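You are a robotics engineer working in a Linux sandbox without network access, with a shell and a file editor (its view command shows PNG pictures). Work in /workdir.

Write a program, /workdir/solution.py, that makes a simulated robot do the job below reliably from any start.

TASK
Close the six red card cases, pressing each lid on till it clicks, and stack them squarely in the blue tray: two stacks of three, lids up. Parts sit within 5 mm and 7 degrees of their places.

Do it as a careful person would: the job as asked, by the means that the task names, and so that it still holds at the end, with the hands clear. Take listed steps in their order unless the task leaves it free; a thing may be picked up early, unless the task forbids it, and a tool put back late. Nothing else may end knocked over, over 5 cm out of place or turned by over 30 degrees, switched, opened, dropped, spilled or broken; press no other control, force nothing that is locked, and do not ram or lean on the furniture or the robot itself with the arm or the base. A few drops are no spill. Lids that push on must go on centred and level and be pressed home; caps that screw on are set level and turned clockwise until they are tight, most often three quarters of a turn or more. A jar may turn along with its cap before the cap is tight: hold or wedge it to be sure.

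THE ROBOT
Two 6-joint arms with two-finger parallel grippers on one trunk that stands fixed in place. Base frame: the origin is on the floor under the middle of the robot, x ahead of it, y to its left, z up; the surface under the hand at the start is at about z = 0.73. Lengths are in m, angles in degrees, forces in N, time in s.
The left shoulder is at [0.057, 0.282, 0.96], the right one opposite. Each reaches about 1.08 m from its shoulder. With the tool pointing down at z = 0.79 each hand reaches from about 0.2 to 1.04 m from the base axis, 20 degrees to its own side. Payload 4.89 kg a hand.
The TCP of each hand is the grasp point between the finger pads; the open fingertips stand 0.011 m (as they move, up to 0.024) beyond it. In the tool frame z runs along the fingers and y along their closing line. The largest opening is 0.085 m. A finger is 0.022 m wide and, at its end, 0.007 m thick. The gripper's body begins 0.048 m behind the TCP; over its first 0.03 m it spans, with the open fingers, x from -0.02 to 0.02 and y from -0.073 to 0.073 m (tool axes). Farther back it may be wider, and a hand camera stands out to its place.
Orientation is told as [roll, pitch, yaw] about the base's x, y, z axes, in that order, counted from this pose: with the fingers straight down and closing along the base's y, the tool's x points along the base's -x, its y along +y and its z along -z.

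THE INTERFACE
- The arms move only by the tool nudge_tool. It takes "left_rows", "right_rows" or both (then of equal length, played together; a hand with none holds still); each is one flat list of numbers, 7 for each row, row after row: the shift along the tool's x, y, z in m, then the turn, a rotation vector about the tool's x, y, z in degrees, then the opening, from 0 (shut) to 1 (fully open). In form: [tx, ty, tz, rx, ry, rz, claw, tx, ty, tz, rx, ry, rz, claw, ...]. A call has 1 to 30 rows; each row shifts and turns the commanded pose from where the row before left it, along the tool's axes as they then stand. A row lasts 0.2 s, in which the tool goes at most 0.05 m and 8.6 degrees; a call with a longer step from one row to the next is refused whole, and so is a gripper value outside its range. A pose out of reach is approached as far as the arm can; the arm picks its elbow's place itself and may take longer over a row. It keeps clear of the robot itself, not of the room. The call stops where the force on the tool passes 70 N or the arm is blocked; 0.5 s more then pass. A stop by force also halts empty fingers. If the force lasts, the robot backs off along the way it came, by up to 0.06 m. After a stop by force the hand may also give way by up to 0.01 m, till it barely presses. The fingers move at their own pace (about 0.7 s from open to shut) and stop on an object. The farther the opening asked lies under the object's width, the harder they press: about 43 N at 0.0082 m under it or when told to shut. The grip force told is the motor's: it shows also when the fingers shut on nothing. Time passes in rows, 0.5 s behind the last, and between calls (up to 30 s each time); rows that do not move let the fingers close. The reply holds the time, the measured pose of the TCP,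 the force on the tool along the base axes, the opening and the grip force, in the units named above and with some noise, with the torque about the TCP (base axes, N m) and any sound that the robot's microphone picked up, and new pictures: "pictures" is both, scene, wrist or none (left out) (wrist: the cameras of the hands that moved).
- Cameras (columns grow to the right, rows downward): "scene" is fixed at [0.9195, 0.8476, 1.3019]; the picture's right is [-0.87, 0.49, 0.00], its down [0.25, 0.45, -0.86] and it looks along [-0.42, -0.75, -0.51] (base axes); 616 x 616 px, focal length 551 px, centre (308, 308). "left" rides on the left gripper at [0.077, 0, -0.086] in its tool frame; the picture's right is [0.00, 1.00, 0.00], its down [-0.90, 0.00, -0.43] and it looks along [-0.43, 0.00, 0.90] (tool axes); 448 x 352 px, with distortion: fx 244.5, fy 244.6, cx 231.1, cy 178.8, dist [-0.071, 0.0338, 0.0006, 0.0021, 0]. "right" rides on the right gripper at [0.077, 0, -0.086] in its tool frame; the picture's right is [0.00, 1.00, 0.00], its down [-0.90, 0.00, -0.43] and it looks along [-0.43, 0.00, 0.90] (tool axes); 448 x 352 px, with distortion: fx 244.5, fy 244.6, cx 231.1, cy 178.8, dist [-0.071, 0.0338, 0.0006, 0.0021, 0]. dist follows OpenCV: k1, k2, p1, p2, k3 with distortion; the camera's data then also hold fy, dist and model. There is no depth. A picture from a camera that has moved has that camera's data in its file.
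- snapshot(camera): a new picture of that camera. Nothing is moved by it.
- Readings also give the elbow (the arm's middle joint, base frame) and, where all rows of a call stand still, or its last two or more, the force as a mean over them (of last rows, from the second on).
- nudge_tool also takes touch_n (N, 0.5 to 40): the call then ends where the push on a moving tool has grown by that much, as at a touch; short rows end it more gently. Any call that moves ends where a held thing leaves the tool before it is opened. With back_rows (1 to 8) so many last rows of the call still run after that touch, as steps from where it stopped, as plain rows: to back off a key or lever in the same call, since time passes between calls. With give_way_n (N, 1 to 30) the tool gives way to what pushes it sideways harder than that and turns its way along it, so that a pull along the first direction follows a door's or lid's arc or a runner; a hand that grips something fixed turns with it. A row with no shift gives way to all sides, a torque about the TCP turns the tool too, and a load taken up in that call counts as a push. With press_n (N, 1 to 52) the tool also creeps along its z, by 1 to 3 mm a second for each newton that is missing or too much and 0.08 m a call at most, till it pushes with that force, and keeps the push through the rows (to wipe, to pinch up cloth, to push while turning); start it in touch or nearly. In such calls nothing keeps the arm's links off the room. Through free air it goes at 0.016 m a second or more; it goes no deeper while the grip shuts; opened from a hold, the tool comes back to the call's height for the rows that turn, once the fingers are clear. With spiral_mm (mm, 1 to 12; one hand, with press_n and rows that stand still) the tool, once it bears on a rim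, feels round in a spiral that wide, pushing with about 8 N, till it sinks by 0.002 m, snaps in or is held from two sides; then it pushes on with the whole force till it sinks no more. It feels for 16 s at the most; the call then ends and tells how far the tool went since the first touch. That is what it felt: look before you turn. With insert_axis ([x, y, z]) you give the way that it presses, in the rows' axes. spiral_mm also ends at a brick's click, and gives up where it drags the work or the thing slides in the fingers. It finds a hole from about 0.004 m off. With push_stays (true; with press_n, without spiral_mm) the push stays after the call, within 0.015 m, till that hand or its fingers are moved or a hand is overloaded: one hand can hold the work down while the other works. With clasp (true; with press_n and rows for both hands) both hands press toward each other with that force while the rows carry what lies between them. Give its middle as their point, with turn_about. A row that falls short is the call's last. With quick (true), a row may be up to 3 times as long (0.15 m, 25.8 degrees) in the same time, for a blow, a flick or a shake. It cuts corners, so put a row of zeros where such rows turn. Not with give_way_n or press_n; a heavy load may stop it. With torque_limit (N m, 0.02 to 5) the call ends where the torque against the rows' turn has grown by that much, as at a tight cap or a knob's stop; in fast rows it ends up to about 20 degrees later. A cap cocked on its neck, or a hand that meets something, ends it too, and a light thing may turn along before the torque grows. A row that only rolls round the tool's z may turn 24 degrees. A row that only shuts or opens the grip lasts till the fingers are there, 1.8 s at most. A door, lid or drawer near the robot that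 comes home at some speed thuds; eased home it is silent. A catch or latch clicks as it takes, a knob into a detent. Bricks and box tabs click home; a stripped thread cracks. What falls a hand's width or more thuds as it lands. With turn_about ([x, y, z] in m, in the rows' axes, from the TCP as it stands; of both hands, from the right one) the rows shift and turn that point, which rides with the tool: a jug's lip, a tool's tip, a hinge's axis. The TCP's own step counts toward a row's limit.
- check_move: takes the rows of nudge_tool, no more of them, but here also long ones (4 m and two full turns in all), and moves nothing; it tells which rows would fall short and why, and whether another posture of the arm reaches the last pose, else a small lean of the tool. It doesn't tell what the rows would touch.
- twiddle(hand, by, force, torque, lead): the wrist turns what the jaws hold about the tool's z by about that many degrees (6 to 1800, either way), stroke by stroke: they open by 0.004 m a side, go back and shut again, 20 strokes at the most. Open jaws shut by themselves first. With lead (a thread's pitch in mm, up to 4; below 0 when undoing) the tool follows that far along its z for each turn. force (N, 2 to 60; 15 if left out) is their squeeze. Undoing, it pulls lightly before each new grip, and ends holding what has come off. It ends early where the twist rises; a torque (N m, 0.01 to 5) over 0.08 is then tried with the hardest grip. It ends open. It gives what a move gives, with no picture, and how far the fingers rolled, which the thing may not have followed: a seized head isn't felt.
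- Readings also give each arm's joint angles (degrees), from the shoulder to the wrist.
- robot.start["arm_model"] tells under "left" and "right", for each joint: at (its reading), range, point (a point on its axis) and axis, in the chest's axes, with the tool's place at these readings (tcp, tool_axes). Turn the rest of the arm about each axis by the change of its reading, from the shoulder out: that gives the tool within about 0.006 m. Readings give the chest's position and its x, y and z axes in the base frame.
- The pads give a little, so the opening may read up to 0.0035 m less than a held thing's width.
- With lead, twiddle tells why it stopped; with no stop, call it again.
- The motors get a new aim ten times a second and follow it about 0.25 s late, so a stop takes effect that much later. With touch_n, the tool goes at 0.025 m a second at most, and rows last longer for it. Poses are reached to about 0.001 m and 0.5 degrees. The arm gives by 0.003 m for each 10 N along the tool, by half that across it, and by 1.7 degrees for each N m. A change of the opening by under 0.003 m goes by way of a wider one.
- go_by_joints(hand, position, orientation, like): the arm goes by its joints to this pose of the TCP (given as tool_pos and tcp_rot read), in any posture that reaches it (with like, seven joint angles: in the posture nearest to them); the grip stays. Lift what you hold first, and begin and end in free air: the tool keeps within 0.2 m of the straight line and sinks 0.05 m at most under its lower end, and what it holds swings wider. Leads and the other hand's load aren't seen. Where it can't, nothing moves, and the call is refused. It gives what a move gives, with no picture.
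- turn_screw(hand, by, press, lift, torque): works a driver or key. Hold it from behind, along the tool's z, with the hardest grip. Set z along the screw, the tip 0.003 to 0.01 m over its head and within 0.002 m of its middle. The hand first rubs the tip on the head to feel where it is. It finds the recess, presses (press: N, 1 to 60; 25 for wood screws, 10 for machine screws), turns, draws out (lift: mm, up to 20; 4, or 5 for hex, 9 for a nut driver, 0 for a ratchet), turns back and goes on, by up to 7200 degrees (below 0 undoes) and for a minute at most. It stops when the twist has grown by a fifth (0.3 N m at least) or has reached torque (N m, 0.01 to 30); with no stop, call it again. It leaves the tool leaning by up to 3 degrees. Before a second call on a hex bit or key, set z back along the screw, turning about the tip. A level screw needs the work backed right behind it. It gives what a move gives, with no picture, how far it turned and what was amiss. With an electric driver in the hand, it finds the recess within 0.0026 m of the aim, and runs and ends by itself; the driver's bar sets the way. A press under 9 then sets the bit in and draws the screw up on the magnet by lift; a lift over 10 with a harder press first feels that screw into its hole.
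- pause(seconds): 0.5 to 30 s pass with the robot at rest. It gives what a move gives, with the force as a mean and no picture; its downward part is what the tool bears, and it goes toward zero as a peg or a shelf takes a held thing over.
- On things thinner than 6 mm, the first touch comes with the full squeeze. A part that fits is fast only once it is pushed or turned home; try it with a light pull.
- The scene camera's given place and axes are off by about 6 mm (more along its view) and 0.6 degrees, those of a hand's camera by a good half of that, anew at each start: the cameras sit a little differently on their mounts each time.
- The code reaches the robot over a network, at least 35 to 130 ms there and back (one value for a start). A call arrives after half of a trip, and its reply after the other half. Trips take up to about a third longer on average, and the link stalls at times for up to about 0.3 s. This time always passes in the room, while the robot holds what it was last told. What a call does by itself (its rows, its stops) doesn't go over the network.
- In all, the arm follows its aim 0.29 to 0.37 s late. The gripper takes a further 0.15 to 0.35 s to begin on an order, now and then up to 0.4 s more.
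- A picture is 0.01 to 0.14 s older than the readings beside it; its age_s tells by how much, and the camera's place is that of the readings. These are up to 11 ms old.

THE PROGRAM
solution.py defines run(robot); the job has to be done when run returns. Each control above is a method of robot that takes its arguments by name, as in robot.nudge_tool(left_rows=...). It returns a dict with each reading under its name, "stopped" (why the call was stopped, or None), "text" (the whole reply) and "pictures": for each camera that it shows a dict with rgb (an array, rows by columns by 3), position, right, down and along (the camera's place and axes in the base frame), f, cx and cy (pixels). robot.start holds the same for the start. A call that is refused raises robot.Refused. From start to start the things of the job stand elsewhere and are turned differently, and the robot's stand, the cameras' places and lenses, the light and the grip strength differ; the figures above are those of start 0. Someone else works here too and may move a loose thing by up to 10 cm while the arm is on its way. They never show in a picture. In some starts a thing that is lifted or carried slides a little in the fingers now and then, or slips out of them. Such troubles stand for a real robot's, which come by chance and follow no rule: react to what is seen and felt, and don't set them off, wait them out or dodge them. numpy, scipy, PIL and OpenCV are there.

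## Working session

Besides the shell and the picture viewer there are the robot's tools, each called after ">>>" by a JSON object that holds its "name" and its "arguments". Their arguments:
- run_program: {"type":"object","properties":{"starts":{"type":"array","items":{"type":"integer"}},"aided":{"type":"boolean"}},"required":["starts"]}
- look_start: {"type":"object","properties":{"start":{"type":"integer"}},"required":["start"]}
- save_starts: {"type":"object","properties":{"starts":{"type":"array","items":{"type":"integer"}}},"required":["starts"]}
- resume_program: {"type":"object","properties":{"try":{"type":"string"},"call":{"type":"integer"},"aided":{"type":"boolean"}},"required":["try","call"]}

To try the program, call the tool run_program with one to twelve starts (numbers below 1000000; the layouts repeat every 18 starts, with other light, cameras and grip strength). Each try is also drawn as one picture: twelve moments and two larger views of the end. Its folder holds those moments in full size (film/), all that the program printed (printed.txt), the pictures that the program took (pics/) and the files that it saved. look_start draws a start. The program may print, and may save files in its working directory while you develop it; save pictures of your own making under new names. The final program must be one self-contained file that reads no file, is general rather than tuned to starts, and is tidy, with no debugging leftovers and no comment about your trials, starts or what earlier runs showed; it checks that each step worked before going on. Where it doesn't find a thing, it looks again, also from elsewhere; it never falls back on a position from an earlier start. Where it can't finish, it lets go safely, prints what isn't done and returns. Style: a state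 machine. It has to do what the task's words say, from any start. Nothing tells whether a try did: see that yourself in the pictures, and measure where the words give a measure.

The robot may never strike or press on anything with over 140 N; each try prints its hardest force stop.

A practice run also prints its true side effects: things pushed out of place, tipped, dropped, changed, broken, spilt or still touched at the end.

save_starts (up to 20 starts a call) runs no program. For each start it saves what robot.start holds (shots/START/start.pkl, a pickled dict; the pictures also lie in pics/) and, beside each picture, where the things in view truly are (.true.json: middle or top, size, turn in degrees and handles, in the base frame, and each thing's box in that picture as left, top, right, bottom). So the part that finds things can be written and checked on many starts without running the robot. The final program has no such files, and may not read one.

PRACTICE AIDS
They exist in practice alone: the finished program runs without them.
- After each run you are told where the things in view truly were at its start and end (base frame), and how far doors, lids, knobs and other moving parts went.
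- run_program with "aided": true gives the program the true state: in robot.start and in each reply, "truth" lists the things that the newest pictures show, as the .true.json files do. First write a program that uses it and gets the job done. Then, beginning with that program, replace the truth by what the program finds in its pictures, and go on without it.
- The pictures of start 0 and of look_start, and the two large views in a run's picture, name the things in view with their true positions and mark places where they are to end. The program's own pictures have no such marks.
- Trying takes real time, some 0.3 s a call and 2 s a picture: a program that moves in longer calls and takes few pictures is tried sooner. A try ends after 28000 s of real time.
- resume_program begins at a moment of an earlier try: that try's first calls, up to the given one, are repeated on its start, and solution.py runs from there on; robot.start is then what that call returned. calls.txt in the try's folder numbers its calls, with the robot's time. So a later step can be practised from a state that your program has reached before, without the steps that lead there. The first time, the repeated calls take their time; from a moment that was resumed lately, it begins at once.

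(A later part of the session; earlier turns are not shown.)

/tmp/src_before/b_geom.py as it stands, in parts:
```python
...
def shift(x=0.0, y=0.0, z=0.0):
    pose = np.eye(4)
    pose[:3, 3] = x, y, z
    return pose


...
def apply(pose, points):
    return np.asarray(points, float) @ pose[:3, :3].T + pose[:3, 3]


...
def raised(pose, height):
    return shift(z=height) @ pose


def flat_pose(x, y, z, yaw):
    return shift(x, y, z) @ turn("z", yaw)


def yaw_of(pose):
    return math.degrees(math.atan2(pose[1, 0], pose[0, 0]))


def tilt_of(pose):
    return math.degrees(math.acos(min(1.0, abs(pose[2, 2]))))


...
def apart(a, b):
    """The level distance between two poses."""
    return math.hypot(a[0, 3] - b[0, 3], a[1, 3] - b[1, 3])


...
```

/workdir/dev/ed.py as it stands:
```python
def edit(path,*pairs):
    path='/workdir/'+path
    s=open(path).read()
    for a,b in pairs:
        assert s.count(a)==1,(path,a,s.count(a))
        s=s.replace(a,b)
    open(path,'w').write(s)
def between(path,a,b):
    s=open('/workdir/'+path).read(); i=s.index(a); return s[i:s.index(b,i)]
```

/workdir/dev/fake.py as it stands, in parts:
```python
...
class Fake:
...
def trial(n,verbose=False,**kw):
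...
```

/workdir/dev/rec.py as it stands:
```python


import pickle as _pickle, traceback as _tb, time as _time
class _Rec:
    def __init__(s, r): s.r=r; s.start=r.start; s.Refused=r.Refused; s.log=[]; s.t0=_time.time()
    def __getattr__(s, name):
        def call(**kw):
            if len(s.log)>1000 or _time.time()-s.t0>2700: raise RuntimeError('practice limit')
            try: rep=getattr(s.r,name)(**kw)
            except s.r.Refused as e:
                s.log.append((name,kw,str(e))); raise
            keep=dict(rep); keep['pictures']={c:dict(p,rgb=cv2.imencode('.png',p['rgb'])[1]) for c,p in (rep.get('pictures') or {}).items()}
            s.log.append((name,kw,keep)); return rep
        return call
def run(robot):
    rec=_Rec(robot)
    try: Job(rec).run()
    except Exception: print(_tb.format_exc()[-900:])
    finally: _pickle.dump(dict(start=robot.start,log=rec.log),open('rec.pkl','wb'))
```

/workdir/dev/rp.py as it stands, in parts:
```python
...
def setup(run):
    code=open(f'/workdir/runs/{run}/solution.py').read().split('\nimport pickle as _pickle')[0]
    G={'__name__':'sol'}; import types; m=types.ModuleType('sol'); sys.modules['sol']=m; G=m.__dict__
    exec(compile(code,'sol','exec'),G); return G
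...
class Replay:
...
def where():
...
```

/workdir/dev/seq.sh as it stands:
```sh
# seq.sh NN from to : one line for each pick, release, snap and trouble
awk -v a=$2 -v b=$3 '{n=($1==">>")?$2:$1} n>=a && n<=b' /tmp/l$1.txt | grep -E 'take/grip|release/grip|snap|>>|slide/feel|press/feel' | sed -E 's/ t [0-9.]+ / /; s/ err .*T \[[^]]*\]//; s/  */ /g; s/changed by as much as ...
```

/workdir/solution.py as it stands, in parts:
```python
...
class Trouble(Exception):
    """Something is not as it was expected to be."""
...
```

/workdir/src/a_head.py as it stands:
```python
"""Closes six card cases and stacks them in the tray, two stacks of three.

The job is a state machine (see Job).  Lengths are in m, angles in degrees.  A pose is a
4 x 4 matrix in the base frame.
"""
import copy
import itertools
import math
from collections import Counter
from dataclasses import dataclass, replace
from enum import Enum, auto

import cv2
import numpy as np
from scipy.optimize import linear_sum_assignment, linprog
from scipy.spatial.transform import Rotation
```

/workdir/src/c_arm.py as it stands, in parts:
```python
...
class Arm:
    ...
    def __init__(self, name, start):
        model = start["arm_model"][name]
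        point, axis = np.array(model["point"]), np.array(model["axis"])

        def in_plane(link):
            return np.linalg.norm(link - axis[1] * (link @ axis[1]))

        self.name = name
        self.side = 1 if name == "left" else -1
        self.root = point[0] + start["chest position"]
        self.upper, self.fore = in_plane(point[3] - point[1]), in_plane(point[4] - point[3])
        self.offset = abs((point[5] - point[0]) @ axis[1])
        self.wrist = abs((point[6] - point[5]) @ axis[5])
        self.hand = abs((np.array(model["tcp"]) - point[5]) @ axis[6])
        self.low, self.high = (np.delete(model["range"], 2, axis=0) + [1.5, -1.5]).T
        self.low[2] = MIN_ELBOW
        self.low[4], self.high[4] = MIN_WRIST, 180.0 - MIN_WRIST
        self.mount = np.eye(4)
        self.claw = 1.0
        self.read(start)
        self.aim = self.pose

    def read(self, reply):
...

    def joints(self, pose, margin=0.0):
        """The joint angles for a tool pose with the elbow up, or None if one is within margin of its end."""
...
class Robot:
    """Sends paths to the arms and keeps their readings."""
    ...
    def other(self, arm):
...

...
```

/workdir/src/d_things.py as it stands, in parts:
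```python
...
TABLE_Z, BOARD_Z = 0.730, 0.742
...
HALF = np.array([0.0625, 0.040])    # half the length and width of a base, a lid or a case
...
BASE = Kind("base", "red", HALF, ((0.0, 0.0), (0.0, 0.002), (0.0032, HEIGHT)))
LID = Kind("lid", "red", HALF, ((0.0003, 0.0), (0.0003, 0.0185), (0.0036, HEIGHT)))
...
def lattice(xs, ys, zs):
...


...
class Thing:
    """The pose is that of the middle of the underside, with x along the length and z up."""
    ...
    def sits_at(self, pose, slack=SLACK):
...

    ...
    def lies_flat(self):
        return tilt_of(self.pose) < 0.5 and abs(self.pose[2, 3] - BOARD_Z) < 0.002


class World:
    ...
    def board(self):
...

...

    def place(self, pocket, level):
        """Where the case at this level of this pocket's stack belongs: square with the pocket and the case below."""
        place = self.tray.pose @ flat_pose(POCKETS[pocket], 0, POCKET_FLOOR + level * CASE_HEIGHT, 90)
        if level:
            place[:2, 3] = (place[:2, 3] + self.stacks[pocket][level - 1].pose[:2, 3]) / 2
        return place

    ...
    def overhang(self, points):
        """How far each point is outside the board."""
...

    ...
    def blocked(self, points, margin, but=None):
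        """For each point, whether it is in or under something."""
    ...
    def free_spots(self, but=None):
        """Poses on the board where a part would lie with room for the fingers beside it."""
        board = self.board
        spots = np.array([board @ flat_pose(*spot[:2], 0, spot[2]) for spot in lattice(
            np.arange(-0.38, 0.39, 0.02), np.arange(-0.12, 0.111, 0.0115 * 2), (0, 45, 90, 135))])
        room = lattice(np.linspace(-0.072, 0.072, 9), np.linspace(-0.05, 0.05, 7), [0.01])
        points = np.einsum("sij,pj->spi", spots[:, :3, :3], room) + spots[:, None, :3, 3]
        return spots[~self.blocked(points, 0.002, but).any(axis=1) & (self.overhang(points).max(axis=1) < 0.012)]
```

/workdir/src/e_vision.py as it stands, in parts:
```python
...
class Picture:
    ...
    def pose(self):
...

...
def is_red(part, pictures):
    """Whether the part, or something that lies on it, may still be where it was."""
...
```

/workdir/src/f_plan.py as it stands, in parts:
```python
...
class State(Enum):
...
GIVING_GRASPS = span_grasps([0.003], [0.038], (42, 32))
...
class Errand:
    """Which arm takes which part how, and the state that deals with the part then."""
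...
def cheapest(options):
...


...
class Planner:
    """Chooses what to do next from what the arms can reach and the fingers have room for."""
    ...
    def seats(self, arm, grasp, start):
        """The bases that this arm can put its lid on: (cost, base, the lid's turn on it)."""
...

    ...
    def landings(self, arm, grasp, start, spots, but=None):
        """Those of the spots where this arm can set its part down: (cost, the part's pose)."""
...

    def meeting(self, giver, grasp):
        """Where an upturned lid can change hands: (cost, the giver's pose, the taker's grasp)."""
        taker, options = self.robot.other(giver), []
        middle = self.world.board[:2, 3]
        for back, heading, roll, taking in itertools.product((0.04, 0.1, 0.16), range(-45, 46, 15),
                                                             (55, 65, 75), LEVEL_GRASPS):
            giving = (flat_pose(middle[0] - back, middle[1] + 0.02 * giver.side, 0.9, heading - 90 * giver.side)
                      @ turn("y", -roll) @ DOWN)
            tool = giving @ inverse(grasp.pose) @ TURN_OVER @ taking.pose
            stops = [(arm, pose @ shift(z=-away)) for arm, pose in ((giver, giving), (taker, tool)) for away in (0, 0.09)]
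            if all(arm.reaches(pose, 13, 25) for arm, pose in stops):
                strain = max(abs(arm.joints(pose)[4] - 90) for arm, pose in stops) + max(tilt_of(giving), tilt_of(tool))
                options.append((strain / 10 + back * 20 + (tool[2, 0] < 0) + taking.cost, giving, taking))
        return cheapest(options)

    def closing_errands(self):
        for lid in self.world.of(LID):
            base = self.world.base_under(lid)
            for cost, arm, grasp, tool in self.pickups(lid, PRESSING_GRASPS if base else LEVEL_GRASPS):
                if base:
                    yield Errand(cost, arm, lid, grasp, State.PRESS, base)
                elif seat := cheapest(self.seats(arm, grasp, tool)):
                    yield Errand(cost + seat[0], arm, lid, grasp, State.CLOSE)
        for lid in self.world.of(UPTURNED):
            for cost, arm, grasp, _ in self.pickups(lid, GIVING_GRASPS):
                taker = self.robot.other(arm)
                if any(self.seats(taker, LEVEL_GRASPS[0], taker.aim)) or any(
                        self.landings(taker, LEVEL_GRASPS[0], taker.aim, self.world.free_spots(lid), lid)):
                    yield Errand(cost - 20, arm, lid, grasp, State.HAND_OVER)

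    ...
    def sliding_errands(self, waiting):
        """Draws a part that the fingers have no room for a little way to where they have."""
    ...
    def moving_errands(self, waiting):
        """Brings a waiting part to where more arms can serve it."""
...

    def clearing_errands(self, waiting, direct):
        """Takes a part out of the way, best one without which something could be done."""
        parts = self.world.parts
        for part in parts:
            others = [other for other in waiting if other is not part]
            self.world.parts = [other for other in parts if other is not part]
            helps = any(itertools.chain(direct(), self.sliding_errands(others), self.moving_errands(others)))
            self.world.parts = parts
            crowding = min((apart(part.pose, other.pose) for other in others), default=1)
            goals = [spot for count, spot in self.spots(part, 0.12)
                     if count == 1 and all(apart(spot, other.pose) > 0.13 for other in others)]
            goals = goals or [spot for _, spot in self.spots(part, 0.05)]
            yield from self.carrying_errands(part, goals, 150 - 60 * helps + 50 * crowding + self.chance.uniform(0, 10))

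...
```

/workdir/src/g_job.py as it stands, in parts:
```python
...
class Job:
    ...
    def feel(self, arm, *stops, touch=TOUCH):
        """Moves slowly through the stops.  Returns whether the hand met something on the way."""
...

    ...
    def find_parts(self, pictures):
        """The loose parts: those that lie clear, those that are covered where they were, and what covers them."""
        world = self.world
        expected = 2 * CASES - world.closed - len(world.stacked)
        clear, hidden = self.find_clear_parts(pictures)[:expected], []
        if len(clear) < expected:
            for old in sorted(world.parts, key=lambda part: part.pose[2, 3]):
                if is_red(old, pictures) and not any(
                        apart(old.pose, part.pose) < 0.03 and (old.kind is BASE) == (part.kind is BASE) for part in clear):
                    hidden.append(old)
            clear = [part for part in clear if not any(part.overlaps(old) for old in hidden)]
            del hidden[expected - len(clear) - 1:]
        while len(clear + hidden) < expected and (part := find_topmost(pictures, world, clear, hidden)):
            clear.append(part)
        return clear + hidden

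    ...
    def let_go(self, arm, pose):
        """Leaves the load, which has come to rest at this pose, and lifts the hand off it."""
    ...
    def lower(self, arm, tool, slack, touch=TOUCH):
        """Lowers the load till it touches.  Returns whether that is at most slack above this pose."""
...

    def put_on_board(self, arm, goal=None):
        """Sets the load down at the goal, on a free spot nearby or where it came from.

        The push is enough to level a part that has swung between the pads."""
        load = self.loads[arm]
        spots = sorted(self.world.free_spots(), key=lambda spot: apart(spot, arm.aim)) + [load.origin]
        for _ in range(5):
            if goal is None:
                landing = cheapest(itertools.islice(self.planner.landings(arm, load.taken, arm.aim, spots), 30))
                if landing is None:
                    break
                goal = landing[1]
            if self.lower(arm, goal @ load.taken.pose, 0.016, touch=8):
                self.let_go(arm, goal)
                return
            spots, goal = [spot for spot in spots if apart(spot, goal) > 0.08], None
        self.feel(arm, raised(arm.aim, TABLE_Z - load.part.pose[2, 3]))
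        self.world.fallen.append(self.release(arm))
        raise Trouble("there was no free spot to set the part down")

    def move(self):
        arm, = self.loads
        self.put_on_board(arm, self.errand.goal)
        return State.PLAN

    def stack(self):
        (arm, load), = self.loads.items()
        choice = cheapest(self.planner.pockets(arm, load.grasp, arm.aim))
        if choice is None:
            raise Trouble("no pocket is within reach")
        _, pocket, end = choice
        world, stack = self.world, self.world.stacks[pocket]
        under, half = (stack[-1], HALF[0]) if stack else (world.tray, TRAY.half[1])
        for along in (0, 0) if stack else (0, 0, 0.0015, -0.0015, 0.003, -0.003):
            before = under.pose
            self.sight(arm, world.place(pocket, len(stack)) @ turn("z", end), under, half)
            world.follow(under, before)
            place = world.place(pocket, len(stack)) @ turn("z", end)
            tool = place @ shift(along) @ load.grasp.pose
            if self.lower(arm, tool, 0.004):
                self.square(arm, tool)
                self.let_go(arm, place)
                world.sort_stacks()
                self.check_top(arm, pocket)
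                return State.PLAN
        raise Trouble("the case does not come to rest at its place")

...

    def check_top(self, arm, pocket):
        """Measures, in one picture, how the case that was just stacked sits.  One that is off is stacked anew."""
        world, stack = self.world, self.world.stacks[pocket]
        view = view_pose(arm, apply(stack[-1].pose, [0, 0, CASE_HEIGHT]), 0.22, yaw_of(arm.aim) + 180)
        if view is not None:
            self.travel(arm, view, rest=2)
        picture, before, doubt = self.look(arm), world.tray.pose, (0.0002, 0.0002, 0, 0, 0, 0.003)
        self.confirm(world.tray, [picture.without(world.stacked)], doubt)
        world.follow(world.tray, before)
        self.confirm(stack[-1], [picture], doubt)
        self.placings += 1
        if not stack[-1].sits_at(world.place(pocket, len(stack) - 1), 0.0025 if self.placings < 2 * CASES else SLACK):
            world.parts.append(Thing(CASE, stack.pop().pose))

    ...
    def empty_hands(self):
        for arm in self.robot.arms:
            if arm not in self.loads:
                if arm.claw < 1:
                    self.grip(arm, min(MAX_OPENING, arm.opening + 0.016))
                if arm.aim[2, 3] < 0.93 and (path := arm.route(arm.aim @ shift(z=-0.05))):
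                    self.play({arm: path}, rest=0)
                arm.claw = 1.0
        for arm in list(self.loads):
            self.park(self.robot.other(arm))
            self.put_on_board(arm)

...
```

```bash
cd /workdir; export OMP_NUM_THREADS=1; cat > /tmp/q.py <<'EOF'
import sys; sys.path.insert(0,'/workdir/dev')
from rp import *
import numpy as np
np.set_printoptions(precision=1,suppress=True,linewidth=200,floatmode='fixed')
run,stop=sys.argv[1],int(sys.argv[2])
G=setup(run)
def hook(i,name,kw,rep):
    if i>stop: raise End
J=G['Job']; st=J.straddle; lh=J.look_in_hand
def straddle(s,arm,part,grasp):
    if 'hand_over' in where():
        giver=s.robot.other(arm); nominal=s.loads[giver].part.pose@G['TURN_OVER']
        d=G['difference'](part.pose,nominal); print(link.i,'seen vs nominal',d[:3]*1000,np.degrees(d[3:]))
        for nm,p in(('nominal',nominal),('seen',part.pose)):
            for h in(0.047,0.028,0.014,0): 
                t=p@G['raised'](grasp.pose,h); print('  ',nm,h,arm.joints(t),arm.joints(t,-100), t[:3,3]*1000, G['tilt_of'](t))
        print(arm.low,arm.high)
    return st(s,arm,part,grasp)
def look(s,arm,p):
    try: return lh(s,arm,p)
    finally:
        l=s.loads[arm]; d=G['difference'](l.grasp.pose,l.taken.pose); print(link.i,'slide',d[:3]*1000,np.degrees(d[3:]), len(s.world.free_spots()))
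J.straddle=straddle; J.look_in_hand=look
link=Replay(run,hook); job=J(link); G['print']=lambda *a:print('   >>',link.i-1,*a)
try: job.run()
except End: pass
EOF
(python3 /tmp/q.py 017_start123 150 > /tmp/a.txt 2>&1 & python3 /tmp/q.py 017_start114 168 > /tmp/b.txt 2>&1; wait); cat /tmp/a.txt /tmp/b.txt
```

```text
70 slide [ 0.3 -0.0  0.2] [ 0.0  0.1 -0.0] 7
72 slide [0.9 0.0 0.3] [ 0.0  0.2 -0.0] 7
94 seen vs nominal [-1.8  0.6  1.1] [-0.1  0.0 -0.0]
   nominal 0.047 [ 10.4  59.5  82.5 197.4  30.0 149.4] [ 10.4  59.5  82.5 197.4  30.0 149.4] [750.0  55.5 881.1] 73.49799673736885
   nominal 0.028 [ 11.8  61.3  79.4 197.5  31.2 151.0] [ 11.8  61.3  79.4 197.5  31.2 151.0] [754.7  73.0 875.7] 73.49799673736885
   nominal 0.014 [ 12.8  62.7  77.1 197.4  32.1 152.0] [ 12.8  62.7  77.1 197.4  32.1 152.0] [758.2  86.0 871.8] 73.49799673736885
   nominal 0 [ 13.8  64.1  74.7 197.2  32.9 153.0] [ 13.8  64.1  74.7 197.2  32.9 153.0] [761.7  99.0 867.8] 73.49799673736885
   seen 0.047 [ 10.3  59.4  82.8 197.7  30.1 149.5] [ 10.3  59.4  82.8 197.7  30.1 149.5] [748.9  54.2 879.7] 73.48753064702017
   seen 0.028 [ 11.7  61.3  79.8 197.8  31.3 151.0] [ 11.7  61.3  79.8 197.8  31.3 151.0] [753.7  71.7 874.3] 73.48753064702017
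   seen 0.014 [ 12.7  62.7  77.4 197.8  32.1 152.0] [ 12.7  62.7  77.4 197.8  32.1 152.0] [757.2  84.7 870.3] 73.48753064702017
   seen 0 None None [760.7  97.7 866.3] 73.48753064702017
[-168.5  -93.5    8.0  -64.5    9.0 -173.5] [168.5 110.5 162.5 271.5 171.0 173.5]
   >> 96 HAND_OVER: out of reach
138 seen vs nominal [-1.1  0.4 -0.7] [ 0.0  0.4 -0.2]
   nominal 0.047 [-6.5 56.7 58.1 64.6 27.1 36.5] [-6.5 56.7 58.1 64.6 27.1 36.5] [785.6 151.1 881.4] 73.09980832062249
   nominal 0.028 [-5.3 56.4 59.9 67.7 26.1 38.4] [-5.3 56.4 59.9 67.7 26.1 38.4] [780.9 133.6 875.9] 73.09980832062249
   nominal 0.014 [-4.3 56.3 61.2 70.1 25.4 39.8] [-4.3 56.3 61.2 70.1 25.4 39.8] [777.5 120.6 871.9] 73.09980832062249
   nominal 0 [-3.4 56.1 62.3 72.5 24.7 41.3] [-3.4 56.1 62.3 72.5 24.7 41.3] [774.0 107.7 867.8] 73.09980832062249
   seen 0.047 [-6.5 56.6 58.4 65.4 27.2 37.0] [-6.5 56.6 58.4 65.4 27.2 37.0] [785.8 150.6 880.5] 72.74198943278078
   seen 0.028 [-5.2 56.3 60.1 68.6 26.3 38.8] [-5.2 56.3 60.1 68.6 26.3 38.8] [781.2 133.1 874.9] 72.74198943278078
   seen 0.014 [-4.3 56.2 61.4 71.0 25.6 40.3] [-4.3 56.2 61.4 71.0 25.6 40.3] [777.7 120.1 870.7] 72.74198943278078
   seen 0 [-3.3 56.1 62.5 73.4 24.9 41.8] [-3.3 56.1 62.5 73.4 24.9 41.8] [774.3 107.2 866.6] 72.74198943278078
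[-168.5  -93.5    8.0  -64.5    9.0 -173.5] [168.5 110.5 162.5 271.5 171.0 173.5]
148 slide [1.1 0.0 0.5] [-0.0 -0.3  0.0] 12
150 slide [ 1.3 -0.0  0.6] [-0.0 -0.8  0.0] 12
   >> 47 HAND_OVER: the upturned lid slipped out of the right hand
91 seen vs nominal [-1.6  0.2  1.6] [ 0.0  3.1 -0.1]
   nominal 0.047 [-0.8 60.0 50.4 51.2 34.7 25.8] [-0.8 60.0 50.4 51.2 34.7 25.8] [732.7  96.2 878.8] 73.09784949522316
   nominal 0.028 [ 0.4 59.2 53.1 53.9 33.7 26.8] [ 0.4 59.2 53.1 53.9 33.7 26.8] [723.7  80.5 873.3] 73.09784949522316
   nominal 0.014 [ 1.2 58.7 54.9 55.9 33.0 27.6] [ 1.2 58.7 54.9 55.9 33.0 27.6] [717.0  68.9 869.2] 73.09784949522316
   nominal 0 [ 2.1 58.2 56.7 57.9 32.2 28.5] [ 2.1 58.2 56.7 57.9 32.2 28.5] [710.3  57.3 865.1] 73.09784949522316
   seen 0.047 [-0.6 58.1 52.8 56.5 36.0 29.7] [-0.6 58.1 52.8 56.5 36.0 29.7] [733.3  96.9 881.1] 69.96612811660711
   seen 0.028 [ 0.6 57.3 55.4 59.4 35.0 30.9] [ 0.6 57.3 55.4 59.4 35.0 30.9] [724.4  81.5 874.6] 69.96612811660711
   seen 0.014 [ 1.4 56.9 57.2 61.4 34.4 31.8] [ 1.4 56.9 57.2 61.4 34.4 31.8] [717.8  70.1 869.8] 69.96612811660711
   seen 0 [ 2.3 56.5 58.8 63.5 33.7 32.7] [ 2.3 56.5 58.8 63.5 33.7 32.7] [711.3  58.7 865.0] 69.96612811660711
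[-168.5  -93.5    8.0  -64.5    9.0 -173.5] [168.5 110.5 162.5 271.5 171.0 173.5]
99 slide [ 2.3 -0.0 -0.0] [-0.0 -1.0 -0.0] 5
101 slide [ 2.4 -0.0  0.0] [-0.0 -1.2 -0.0] 5
130 slide [ 0.0 -0.0 -0.1] [-0.0 -0.3  0.0] 4
132 slide [ 0.0  0.0 -0.1] [-0.0 -0.1  0.0] 4
156 seen vs nominal [ 1.7 -0.9  3.0] [-0.2 -1.4 -0.1]
   nominal 0.047 [ 7.1 62.1 47.0 58.1 28.2 35.5] [ 7.1 62.1 47.0 58.1 28.2 35.5] [731.3  14.1 880.5] 72.69938842378255
   nominal 0.028 [ 8.3 61.6 49.3 61.2 27.3 37.1] [ 8.3 61.6 49.3 61.2 27.3 37.1] [722.3  29.9 874.8] 72.69938842378255
   nominal 0.014 [ 9.2 61.2 50.8 63.6 26.6 38.4] [ 9.2 61.2 50.8 63.6 26.6 38.4] [715.7  41.5 870.7] 72.69938842378255
   nominal 0 [10.1 60.9 52.2 66.0 26.0 39.8] [10.1 60.9 52.2 66.0 26.0 39.8] [709.0  53.1 866.5] 72.69938842378255
   seen 0.047 [ 7.1 61.6 47.5 60.0 29.3 37.2] [ 7.1 61.6 47.5 60.0 29.3 37.2] [732.2  11.3 881.2] 71.31978504463007
   seen 0.028 [ 8.3 61.0 49.8 63.1 28.4 38.9] [ 8.3 61.0 49.8 63.1 28.4 38.9] [723.2  26.9 875.1] 71.31978504463007
   seen 0.014 [ 9.1 60.7 51.3 65.5 27.8 40.1] [ 9.1 60.7 51.3 65.5 27.8 40.1] [716.6  38.4 870.6] 71.31978504463007
   seen 0 [10.0 60.5 52.8 67.9 27.1 41.5] [10.0 60.5 52.8 67.9 27.1 41.5] [709.9  49.9 866.2] 71.31978504463007
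[-168.5  -93.5    8.0  -64.5    9.0 -173.5] [168.5 110.5 162.5 271.5 171.0 173.5]
164 slide [  1.0  -0.0 -11.6] [ 0.0  0.1 -0.0] 4
   >> 163 CLOSE: the lid is no longer held as it was taken
   >> 167 RECOVER: out of reach
```

```bash
cd /workdir; export OMP_NUM_THREADS=1; python3 - <<'EOF'
exec(open('dev/ed.py').read())
edit('src/a_head.py',("from dataclasses","from contextlib import contextmanager\nfrom dataclasses"))
edit('src/c_arm.py',("        self.claw = 1.0\n","        self.drift = np.zeros(3)    # how far from its aim this hand tends to stack a case, in the tool's axes\n        self.claw = 1.0\n"))
edit('src/d_things.py',
('''belongs: square with the pocket and the case below."""''','''belongs: over the pocket, giving a little to the case below."""'''),
("place[:2, 3] = (place[:2, 3] + self.stacks[pocket][level - 1].pose[:2, 3]) / 2","place[:2, 3] = (2 * place[:2, 3] + self.stacks[pocket][level - 1].pose[:2, 3]) / 3"),
('''    def place(self, pocket''','''    @contextmanager
    def lacking(self, part):
        """The world as it would be with this part taken away."""
        parts, self.parts = self.parts, [other for other in self.parts if other is not part]
        yield
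        self.parts = parts

    def place(self, pocket'''),
('''.max(axis=1) < 0.012)]
''','''.max(axis=1) < 0.012)]

    def perches(self):
        """Poses in which a part would lie across another one."""
        foot = lattice(np.linspace(-HALF[0], HALF[0], 9), np.linspace(-HALF[1], HALF[1], 7), [0.003])
        perches = [part.pose @ flat_pose(0, 0, part.kind.height, 90) for part in self.parts if part.lies_flat]
        return [perch for perch in perches if not self.blocked(apply(perch, foot), 0.002).any()]
'''))
edit('src/f_plan.py',
('''    def meeting(self''','''    def refuge(self, arm, grasp, origin, tried):
        """Where to leave a load: on a free spot nearby, where it came from, or else across another part."""
        free = sorted(self.world.free_spots(), key=lambda spot: apart(spot, arm.aim))
        for spots in (free + [origin] * Thing(LID, origin).lies_flat, self.world.perches()):
            spots = [spot for spot in spots if all(apart(spot, other) > 0.08 for other in tried)]
            if landing := cheapest(itertools.islice(self.landings(arm, grasp, arm.aim, spots), 30)):
                return landing[1]
        return None

    def meeting(self'''),
('''            stops = [(arm, pose @ shift(z=-away)) for arm, pose in ((giver, giving), (taker, tool)) for away in (0, 0.09)]
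''','''            stops = [(arm, stop) for arm, pose in ((giver, giving), (taker, tool))
                     for stop in (raised(pose, -0.012), pose @ shift(z=-0.09))]
'''),
('''                    yield Errand(cost, arm, lid, grasp, State.PRESS, base)
                elif seat := cheapest(self.seats(arm, grasp, tool)):
                    yield''','''                    yield Errand(cost, arm, lid, grasp, State.PRESS, base)
                    continue
                with self.world.lacking(lid):
                    seat = cheapest(self.seats(arm, grasp, tool))
                if seat:
                    yield'''),
('''        parts = self.world.parts
        for part in parts:
            others = [other for other in waiting if other is not part]
            self.world.parts = [other for other in parts if other is not part]
            helps = any(itertools.chain(direct(), self.sliding_errands(others), self.moving_errands(others)))
            self.world.parts = parts
''','''        for part in self.world.parts:
            others = [other for other in waiting if other is not part]
            with self.world.lacking(part):
                helps = any(itertools.chain(direct(), self.sliding_errands(others), self.moving_errands(others)))
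'''))
edit('src/d_things.py',("        return tilt_of(self.pose) < 0.5 and abs(self.pose[2, 3] - BOARD_Z) < 0.002","        return bool(tilt_of(self.pose) < 0.5 and abs(self.pose[2, 3] - BOARD_Z) < 0.002)"))
edit('src/g_job.py',
(between('src/g_job.py','    def put_on_board','        self.feel(arm, raised(arm.aim, TABLE_Z'),
'''    def put_down(self, arm, goal=None):
        """Sets the load down at the goal, or else wherever there is room.

        The push is enough to level a part that has swung between the pads."""
        load, tried = self.loads[arm], []
        while len(tried) < 5:
            if goal is None or tried:
                goal = self.planner.refuge(arm, load.taken, load.origin, tried)
            if goal is None:
                break
            if self.lower(arm, goal @ load.taken.pose, 0.016, touch=8):
                self.let_go(arm, goal)
                return
            tried.append(goal)
'''),
("self.put_on_board(arm, self.errand.goal)","self.put_down(arm, self.errand.goal)"),
("            self.put_on_board(arm)","            self.put_down(arm)"),
('''                if is_red(old, pictures) and not any(
                        apart(old.pose, part.pose) < 0.03 and (old.kind is BASE) == (part.kind is BASE) for part in clear):
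''','''                if is_red(old, pictures) and not any(
                        apart(old.pose, part.pose) < 0.03 and part.pose[2, 3] < old.pose[2, 3] + 0.015
                        and (old.kind is BASE) == (part.kind is BASE) for part in clear):
'''),
("tool = place @ shift(along) @ load.grasp.pose\n","tool = place @ shift(along) @ load.grasp.pose @ shift(*-arm.drift)\n"),
("self.check_top(arm, pocket)\n","self.check_top(arm, pocket, tool)\n"),
("def check_top(self, arm, pocket):","def check_top(self, arm, pocket, tool):"),
("(0.0002, 0.0002, 0, 0, 0, 0.003)","(0.0001, 0.0001, 0, 0, 0, 0.003)"),
('''        self.placings += 1
        if not stack[-1].sits_at(world.place(pocket, len(stack) - 1), 0.0025''','''        place = world.place(pocket, len(stack) - 1)
        arm.drift += np.clip(0.5 * (stack[-1].pose - place)[:2, 3] @ tool[:2, :3], -0.0015, 0.0015)
        self.placings += 1
        if not stack[-1].sits_at(place, 0.0025'''))
EOF
sed -i 's/recover.empty_hands.put_on_board/recover.empty_hands.put_[a-z_]*/' dev/sh.sh; cat dev/seq.sh; cat dev/fake.py
```

```text
# seq.sh NN from to : one line for each pick, release, snap and trouble
awk -v a=$2 -v b=$3 '{n=($1==">>")?$2:$1} n>=a && n<=b' /tmp/l$1.txt | grep -E 'take/grip|release/grip|snap|>>|slide/feel|press/feel' | sed -E 's/ t [0-9.]+ / /; s/ err .*T \[[^]]*\]//; s/  */ /g; s/changed by as much as was asked/TOUCH/; s/recover.empty_hands.put_on_board/rec/; s/let_go.release.grip/REL/; s/take.grip/TAKE/' | cut -c1-110
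exec(open('/workdir/dev/lib.py').read())
import json,time
np.set_printoptions(precision=3,suppress=True,linewidth=160)
def layout(s):
    T={}
    for c in('scene','left','right'):
        for t in json.load(open(f'/workdir/shots/{s}/pics/000_{c}.true.json'))['things']: T[(t['name'],tuple(t['centre']))]=t
    import os
    if os.path.exists('/workdir/dev/layouts.pkl'):
        L=pickle.load(open('/workdir/dev/layouts.pkl','rb'))
        if s in L: return L[s]
    return list(T.values())
class Fake:
    class Refused(Exception): pass
    def __init__(s,n,seed=0,trouble=0.0,move=None):
        s.start=pickle.load(open(f'/workdir/shots/{n%18}/start.pkl','rb')); s.rng=np.random.default_rng(seed); s.trouble=trouble
        T=layout(n%18); s.t=0; s.calls=0; s.pics=0; s.notes=[]
        b=[t for t in T if 'board' in t['name']][0]
        M=np.eye(4) if move is None else shift(*move[:2])@shift(*b['centre'][:2])@turn('z',move[2])@shift(*-np.array(b['centre'][:2]))
        B=M@flat_pose(*b['centre'][:2],BOARD_Z,b['yaw']); s.w=World(Thing(TRAY,B@shift(y=.04)),Thing(RAIL,B@shift(y=.166)))
        for t in T:
            if 'case' in t['name']:
                k=true_kind(t); tilt=abs(wrap(t['tilt'],180)); P=M@flat_pose(*t['centre'],t['yaw'])
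                if tilt:
                    loc=apply(inverse(s.w.board),P[:3,3])[:2]; ax=np.argmax(np.abs(loc)-BOARD_HALF); d=s.w.board[:3,ax]*np.sign(loc[ax])
                    R=spin(np.radians(tilt)*np.cross([0,0,1],d)); P[:3,:3]=R[:3,:3]@P[:3,:3]
                s.w.parts.append(Thing(k,P@shift(z=-.011)))
        s.arms={h:Arm(h,s.start) for h in('left','right')}
        for a in s.arms.values():
            a.held=None; a.true_mount=shift(*s.rng.normal(0,.003,3))@spin(s.rng.normal(0,.005,3)); a.f=np.zeros(3); a.tq=np.zeros(3)
    def note(s,m): s.notes.append(m)
    def support(s,part):
        top=BOARD_Z if s.w.overhang(part.pose[:3,3])<0 else TABLE_Z; rim=None
        pts=apply(part.pose,lattice(np.linspace(-.062,.062,9),np.linspace(-.0395,.0395,7),[0]))
        loc=apply(inverse(s.w.tray.pose),pts)
        if ((abs(loc[:,0])<.106)&(abs(loc[:,1])<.0705)).any():
            top=BOARD_Z+(.0057 if ((abs(abs(loc[:,0])-.058)<.043)&(abs(loc[:,1])<.0655)).all() else .014)
        for o in s.w.parts:
            if o is part or any(a.held and a.held[0] is o for a in s.arms.values()) or o.pose[2,3]>part.pose[2,3]+.001: continue
            loc=apply(inverse(o.pose),pts)
            if (np.abs(loc[:,:2])<HALF).all(1).any():
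                z=o.pose[2,3]+o.kind.height
                if part.kind is LID and o.kind is BASE:
                    off=apply(inverse(o.pose),part.pose[:3,3])[:2]
                    if tilt_of(part.pose)>1 and np.abs(off).max()<.007: s.hooked=o
                    if getattr(s,'hooked',None) is o:
                        if np.abs(off).max()>.009: s.hooked=None
                        if tilt_of(part.pose)<1 and loc[:,2].min()<.022: o.pose=o.pose@shift(*(off-np.clip(off,-.0009,.0009)))
                        z=o.pose[2,3]+.004; rim=o
                if z>top: top=z
        return top,rim
    def nudge_tool(s,touch_n=None,**rows):
        s.calls+=1; stopped=None; heard=''
        R={h[:-5]:np.array(v).reshape(-1,7) for h,v in rows.items()}
        assert len({len(v) for v in R.values()})==1
        for v in R.values():
            assert len(v)<=30 and np.linalg.norm(v[:,:3],axis=1).max()<=.05 and np.linalg.norm(v[:,3:6],axis=1).max()<=8.6 and 0<=v[:,6].min()<=v[:,6].max()<=1,v
        for i in range(len(v)):
            s.t+=.2
            for h,v in R.items():
                a=s.arms[h]; r=v[i]; sub=10 if touch_n else 2
                for k in range(sub):
                    if k==0: P0=a.aim
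                    a.aim=P0@shift(*r[:3]*(k+1)/sub)@spin(np.radians(r[3:6])*(k+1)/sub); a.pose=a.aim; a.f=np.zeros(3); a.tq=np.zeros(3); pen=0
                    if a.held:
                        part,rel=a.held; part.pose=a.pose@rel
                        if part.kind in(LID,UPTURNED) and part.pose[2,2]<-0.0:
                            part.kind=LID if part.kind is UPTURNED else UPTURNED
                            for o in s.arms.values():
                                if o.held and o.held[0] is part: o.held=(part,o.held[1]@TURN_OVER)
                            part.pose=part.pose@TURN_OVER
                        top,base=s.support(part); pen=top-part.pose[2,3]
                        if pen>0.0002 and tilt_of(part.pose)<20:
                            a.pose=raised(a.aim,pen); part.pose=raised(part.pose,pen); a.f[2]=pen/.0003
                            for o in s.w.of(BASE):
                                if apart(o.pose,part.pose)<.01: c=o.pose[:3,3]-part.pose[:3,3]; c[2]=0; c=c/(np.linalg.norm(c)+1e-9)*.05; a.tq=np.cross(c,a.f)
                            if base is not None and pen>.0025:
                                heard='heard: snap'; s.w.parts.remove(base); part.kind=CASE; part.pose=raised(part.pose,base.pose[2,3]-part.pose[2,3]); a.held=(part,inverse(a.pose)@part.pose)
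                            if pen>.008: s.note(f'RAM {pen:.3f}')
                    if touch_n and not a.held and a.opening>.084 and abs(apply(P0,r[:3])[2]-P0[2,3])<.001:
                        for o in s.w.parts:
                            xx=-.011*np.sign(a.pose[2,0])*(abs(a.pose[2,0])>.2); q=apply(inverse(o.pose),apply(a.pose,[[xx,-.0425,.011],[xx,.0425,.011]])); w=.0368 if o.kind is BASE else .0395
                            if abs(q[:,0]).max()<.01 and abs(q[:,1].mean())<.01 and q[:,2].max()<.0215: o.pose=o.pose@shift(y=min(0,q[:,1].max()-w)+max(0,q[:,1].min()+w)); s.drawn=o
                    else: s.drawn=None
                    keep=s.w.parts; s.w.parts=[p for p in keep if not (p.kind is BASE and apart(p.pose,a.pose)<.012) and p is not s.drawn and not any(o.held and o.held[0] is p for o in s.arms.values())]; hit=s.w.blocked(apply(a.pose,gripper_points(max(a.opening,.002),a.opening)),-.0003,s.pinched(a)).any(); s.w.parts=keep
                    if hit and not touch_n: s.note(f'COLLISION {h} {a.pose[:3,3]}')
                    if touch_n and (hit or a.f[2]>touch_n): stopped='the force on the tool changed by as much as was asked'; a.aim=a.pose; break
                lo,hi=a.low.copy(),a.high.copy(); a.low=lo-[4,4,8,4,8,4]; a.high=hi+[4,4,4,4,8,4]
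                if a.joints(a.pose) is None: s.note(f'SHORT {h} {a.pose[:3,3]}')
                a.low,a.high=lo,hi
                s.fingers(a,r[6]*.085)
                if a.held and np.linalg.norm(r[:3])>.02 and s.rng.random()<s.trouble*.02:
                    part,rel=a.held
                    if s.rng.random()<.5: a.held=(part,rel@shift(s.rng.normal(0,.005))); s.note('slide')
                    else: a.held=None; a.opening=0; s.settle(part); s.note('slip'); stopped=f'({h} hand): it left the tool'
            if len(R)==2 or True:
                L,Rr=s.arms.values()
                d=np.linalg.norm(apply(L.pose,gripper_points(.085))[:,None]-apply(Rr.pose,gripper_points(.085))[None],axis=2).min() if np.linalg.norm(L.pose[:3,3]-Rr.pose[:3,3])<.35 else 1
                if d<.006: s.note(f'HANDS {d:.3f}')
            if stopped: break
        if s.rng.random()<s.trouble*.01:
            loose=[p for p in s.w.parts if p.lies_flat]
            if loose:
                p=loose[s.rng.integers(len(loose))]; sp=[q for q in s.w.free_spots(p) if .02<apart(q,p.pose)<.1]
                if sp and not any(np.linalg.norm(a.pose[:3,3]-p.pose[:3,3])<.15 for a in s.arms.values()): p.pose=sp[s.rng.integers(len(sp))]; s.note('moved')
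        s.t+=.75
        rep=dict(stopped=stopped,text=heard,time=round(s.t,1))
        for h,a in s.arms.items():
            rep[h+'_tool_pos']=a.pose[:3,3]; rep[h+'_tcp_rot']=Rotation.from_matrix((a.pose@DOWN)[:3,:3]).as_euler('xyz',degrees=True)
            rep[h+'_force']=a.f; rep[h+'_wrist_torque']=a.tq; rep[h+'_opening']=a.opening
        return rep
    def pinched(s,a):
        for p in s.w.parts:
            loc=apply(inverse(p.pose),a.pose[:3,3])
            if a.opening<.03 and p.kind in(BASE,UPTURNED) and (np.abs(loc[:2])<HALF+.02).all() and loc[2]<.07: return p
    def settle(s,part):
        part.pose=flat_pose(*part.pose[:3,3],yaw_of(part.pose)); top,_=s.support(part)
        if part.pose[2,3]-top>.004: s.note(f'DROP {part.pose[2,3]-top:.3f}')
        part.pose[2,3]=top
    def fingers(s,a,want):
        if a.held:
            if want>a.opening:
                part=a.held[0]; a.held=None; a.opening=want
                if not any(o.held and o.held[0] is part for o in s.arms.values()): s.settle(part)
            return
        if want<a.opening-.001 and want<.001:
            tip=apply(a.pose,[0,0,.01 if a.opening>.03 else .02])
            for p in s.w.parts:
                loc=apply(inverse(p.pose),tip); rel=inverse(a.pose)@p.pose
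                if not -.005<loc[2]<p.kind.height+.002: continue
                if a.opening>.08 and abs(loc[0])<.06 and abs(loc[1])<.003 and abs(rel[1,1])>.99:
                    if abs(rel[1,3])>.002 or abs(rel[1,0])>.03: s.note(f'OFF {rel[1,3]:.4f} {rel[1,0]:.3f}')
                    rel=spin(np.cross(rel[:3,1],[0,np.sign(rel[1,1]),0]))@rel; rel[1,3]=0; a.held=(p,rel); a.opening=.0743 if p.kind is BASE else .0798; return
                if a.opening<.03 and p.kind in(BASE,UPTURNED) and abs(np.max(np.abs(loc[:2])-HALF)+.003)<.006: a.held=(p,rel); a.opening=.001; return
        a.opening=want
    def snapshot(s,camera):
        s.pics+=1; a=s.arms[camera]; C=np.eye(4); al=np.array([-.43,0,.9]); al/=np.linalg.norm(al)
        C[:3,:3]=np.column_stack([[0,1,0],np.cross(al,[0,1,0]),al]); C[:3,3]=.077,0,-.086; G=a.pose@C; W=inverse(G@a.true_mount); eye=(G@a.true_mount)[:3,3]
        Z=2; im=np.full((352*Z,448*Z,3),(100,130,110),np.uint8)
        def pr(P):
            Q=apply(W,P)
            if (Q[:,2]<.01).all(): return None
            if (Q[:,2]<.01).any():
                Q=np.array([q for q in Q if q[2]>=.01]+[p+(q-p)*(.01-p[2])/(q[2]-p[2]) for p in Q for q in Q if p[2]<.01<q[2]])
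            return cv2.convexHull(np.float32((Q[:,:2]/Q[:,2:]*244.5+[231.1,178.8])*Z-.5))
        def fill(h,c,clip=None):
            if h is None: return
            if clip is not None:
                ar,h=cv2.intersectConvexConvex(h,clip)
                if h is None: return
            cv2.fillConvexPoly(im,np.int32(np.round(h*16)),c,cv2.LINE_8,4)
        def rect(th,ins,z): x,y=th.kind.half-ins-.0001; return apply(th.pose,lattice((-x,x),(-y,y),[z]))
        fill(pr(rect(Thing(BOARD,s.w.board),0,0)),(140,140,140)); fill(pr(s.w.rail.corners()),(170,140,90)); fill(pr(s.w.tray.corners()),(90,130,200))
        for th in sorted(s.w.parts,key=lambda t:(round(t.pose[2,3],2),-np.linalg.norm(t.pose[:3,3]-eye))):
            if apply(inverse(th.pose),eye)[2]<0 and th.kind in(LID,UPTURNED): th=Thing(LID if th.kind is UPTURNED else UPTURNED,th.pose@TURN_OVER)
            fill(pr(np.vstack([rect(th,*p) for p in th.kind.profile])),(70,8,8))
            if th.kind in(LID,CASE): fill(pr(rect(th,*th.kind.profile[-1])),(190,45,45))
            else:
                rim=pr(rect(th,.004,HEIGHT))
                if rim is None: continue
                fill(pr(rect(th,.004,.002)),(180,40,40),rim)
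                if th.kind is BASE: fill(pr(apply(th.pose,lattice((DIVIDER-.0005,DIVIDER+.0005),(-.036,.036),(.002,.022)))),(50,5,5),rim)
        im=cv2.resize(im,(448,352),interpolation=cv2.INTER_AREA)
        return dict(pictures={camera:dict(rgb=im,position=G[:3,3],right=G[:3,0],down=G[:3,1],along=G[:3,2],f=244.5,cx=231.1,cy=178.8)})
    def result(s):
        ok=0
        for pk in(0,1):
            for l in range(3):
                P=raised(s.w.place(pk,0),l*CASE_HEIGHT); ok+=any(p.kind is CASE and np.linalg.norm(p.pose[:3,3]-P[:3,3])<.003 for p in s.w.parts)
        return ok
def trial(n,verbose=False,**kw):
    global MAX_TROUBLES,MAX_STEPS
    MAX_STEPS=120 if not kw.get('trouble') else 260
    MAX_TROUBLES=5 if not kw.get('trouble') else 30
    f=Fake(n,**kw)
    if len(f.w.parts)!=12: print(n,'incomplete layout',len(f.w.parts)); return
    seq=[]; t0=time.time(); job=Job(f)
    orig=job.hover
    def pick(*args):
        e=job.errand; g=e.grasp
        seq.append(f"{e.then.name[0] if e.then is not State.SLIDE else 'D'}{e.arm.name[0]}{e.part.kind.name[0] if e.then in (State.MOVE,State.SLIDE) else ''}{int(round(tilt_of(g.pose))) or ''}{'w' if g.width<.01 else ''}")
        if verbose: print(seq[-1],e.part.pose[:3,3],round(e.cost,1),e.goal if np.ndim(e.goal)==0 else e.goal[:3,3])
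        return orig(*args)
    job.hover=pick; job.run()
    print(n,'OK' if f.result()==6 else 'FAIL',f'{f.t:.0f}s calls {f.calls} pics {f.pics} cpu {time.time()-t0:.0f}',' '.join(seq),f.notes[:6],flush=True)
    return f,job
if __name__=='__main__':
    for n in sys.argv[1:]: trial(int(n),len(sys.argv)==2)
```

```bash
cd /workdir; export OMP_NUM_THREADS=1; cat > dev/perch.py <<'EOF'


class Job(Job):
    """Practice only: some loads must be left across another part."""
    perched = 0
    def sight(self, arm, *args):
        if not hasattr(self, 'chance'):
            self.chance = np.random.default_rng(int(1e4 * sum(abs(v) for v in self.link.start['right_force'] + self.link.start['left_tool_pos'])))
        super().sight(arm, *args)
        if self.perched < 4 and self.chance.random() < 0.3 and len(self.world.parts) > 2:
            self.perched += 1; self.crowded = True
            self.loads[arm].origin = raised(self.loads[arm].origin, 0.1)
            raise Trouble('practice perch')
    def put_down(self, arm, goal=None):
        if getattr(self, 'crowded', False):
            self.world.free_spots = lambda but=None: []
        try:
            super().put_down(arm, goal)
        finally:
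            self.crowded = False; self.world.__dict__.pop('free_spots', None)
EOF
cat > dev/build.sh <<'EOF'
cd /workdir; cat src/*.py > solution.py; for f in $2 $3; do cat dev/$f.py >> solution.py; done; if [ "$1" = rec ]; then cat dev/rec.py >> solution.py; fi; python3 -m py_compile solution.py; rm -rf __pycache__; wc -l solution.py
EOF
sed -i 's/recover.empty_hands.put_on_board/recover.empty_hands.put_[a-z_]*/' dev/seq.sh
cat > /tmp/f2.py <<'EOF'
import sys
exec(open('/workdir/dev/fake.py').read().split("if __name__")[0])
exec(open('/workdir/dev/perch.py').read())
for n in sys.argv[1:]: trial(int(n),trouble=1e-9)
EOF
(python3 /tmp/f2.py 6 11 > /tmp/a.txt 2>&1 & python3 /tmp/f2.py 15 2 > /tmp/b.txt 2>&1; wait); tail -n 22 /tmp/a.txt /tmp/b.txt
```

```text
==> /tmp/a.txt <==
STACK: practice perch
Done: six closed cases stand in the tray, in two stacks of three.
6 OK 723s calls 332 pics 107 cpu 66 Dlb Dlu Hr32 Drb4 Cl Cr Mrb Cl Dlb4 Dlb Mlu Hl32 Drl28 Mrl15 Mlc Mlb Cr Sr15 Sl Sl15 Sl Sl15 Sr15 Sl []
STACK: practice perch
Done: six closed cases stand in the tray, in two stacks of three.
11 OK 661s calls 305 pics 98 cpu 56 Drb Cl Hl32 Cr Mlb Cl Mlb28 Cl Mlb25w Mlu45w Hl32 Drc4 Sr Sl Sl Sr Sr Sr Dlc4 Sl []

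==> /tmp/b.txt <==
HAND_OVER: the hands cannot meet
CLOSE: practice perch
HAND_OVER: the hands cannot meet
CLOSE: practice perch
STACK: practice perch
Done: six closed cases stand in the tray, in two stacks of three.
15 OK 852s calls 381 pics 167 cpu 98 Dlb Dlu Dlb Drb Cl Hl32 Hr32 Cr Hl32 Hl42 Cr Cl Mrb Cr Mlb Mrc Drl4 Cr Sr15 Sl Sl Sr15 Sr28 Sr15 Sr28 []
CLOSE: practice perch
CLOSE: practice perch
CLOSE: practice perch
SURVEY: the parts that show do not add up to six cases
CLOSE: practice perch
Done: six closed cases stand in the tray, in two stacks of three.
2 OK 803s calls 355 pics 167 cpu 99 Dlb Dlu Drb Drl Drb Cl Cl Hr32 Cl Hl32 Cl Cr Cl Cr Mrb Cl Sl Sr Sr Sl Sr Sl []
```

```bash
cd /workdir; export OMP_NUM_THREADS=1; cat > /tmp/f3.py <<'EOF'
import sys
exec(open('/workdir/dev/fake.py').read().split("if __name__")[0])
for n in range(18):
    f=Fake(n); R=Robot(f); P=Planner(R,f.w); out=[]
    for arm in R.arms:
        for g in GIVING_GRASPS[:2]:
            m=P.meeting(arm,g)
            out.append('None' if m is None else f"{m[0]:.1f} z{m[1][2,3]:.2f} oh{f.w.overhang(m[1][:3,3])*1000:.0f}")
    print(n,f.w.board[:2,3],round(yaw_of(f.w.board)),out)
EOF
python3 /tmp/f3.py
```

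```text
0 [0.708 0.005] -90 ['15.5 z0.90 oh-130', '15.8 z0.90 oh-130', '15.4 z0.90 oh-130', '15.7 z0.90 oh-130']
1 [0.658 0.105] -90 ['15.0 z0.90 oh-130', 'None', '13.7 z0.90 oh-130', '14.0 z0.90 oh-130']
2 [0.758 0.055] -90 ['15.4 z0.90 oh-130', '16.0 z0.90 oh-130', '14.9 z0.90 oh-130', '15.4 z0.90 oh-130']
3 [0.658 0.105] -90 ['15.0 z0.90 oh-130', 'None', '13.7 z0.90 oh-130', '14.0 z0.90 oh-130']
4 [0.708 0.055] -90 ['15.4 z0.90 oh-130', '16.1 z0.90 oh-130', '14.0 z0.90 oh-130', '15.4 z0.90 oh-130']
5 [0.808 0.005] -90 ['16.7 z0.90 oh-70', '17.0 z0.90 oh-70', '16.6 z0.90 oh-70', '16.9 z0.90 oh-70']
6 [0.858 0.055] -90 ['17.8 z0.90 oh-10', '18.4 z0.90 oh-10', '16.2 z0.90 oh-130', '17.8 z0.90 oh-10']
7 [0.708 0.005] -90 ['15.5 z0.90 oh-130', '15.8 z0.90 oh-130', '15.4 z0.90 oh-130', '15.7 z0.90 oh-130']
8 [0.752 0.033] -135 ['15.5 z0.90 oh-128', '15.9 z0.90 oh-128', '15.1 z0.90 oh-156', '15.5 z0.90 oh-156']
9 [0.758 0.005] -90 ['15.5 z0.90 oh-130', '15.7 z0.90 oh-130', '15.4 z0.90 oh-130', '15.7 z0.90 oh-130']
10 [0.758 0.005] -90 ['15.5 z0.90 oh-130', '15.8 z0.90 oh-130', '15.4 z0.90 oh-130', '15.7 z0.90 oh-130']
11 [ 0.752 -0.038] -135 ['15.0 z0.90 oh-128', '15.5 z0.90 oh-128', '15.5 z0.90 oh-156', '15.9 z0.90 oh-156']
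12 [0.758 0.005] -90 ['15.5 z0.90 oh-130', '15.7 z0.90 oh-130', '15.4 z0.90 oh-130', '15.7 z0.90 oh-130']
13 [0.758 0.055] -90 ['15.4 z0.90 oh-130', '16.0 z0.90 oh-130', '14.9 z0.90 oh-130', '15.4 z0.90 oh-130']
14 [0.758 0.055] -90 ['15.4 z0.90 oh-130', '16.0 z0.90 oh-130', '14.9 z0.90 oh-130', '15.4 z0.90 oh-130']
15 [0.809 0.105] -90 ['16.2 z0.90 oh-130', 'None', '15.8 z0.90 oh-70', '16.1 z0.90 oh-130']
16 [0.858 0.005] -90 ['17.9 z0.90 oh-10', '18.2 z0.90 oh-10', '17.8 z0.90 oh-10', '18.1 z0.90 oh-10']
17 [0.758 0.055] -90 ['15.4 z0.90 oh-130', '16.0 z0.90 oh-130', '14.9 z0.90 oh-130', '15.4 z0.90 oh-130']
```

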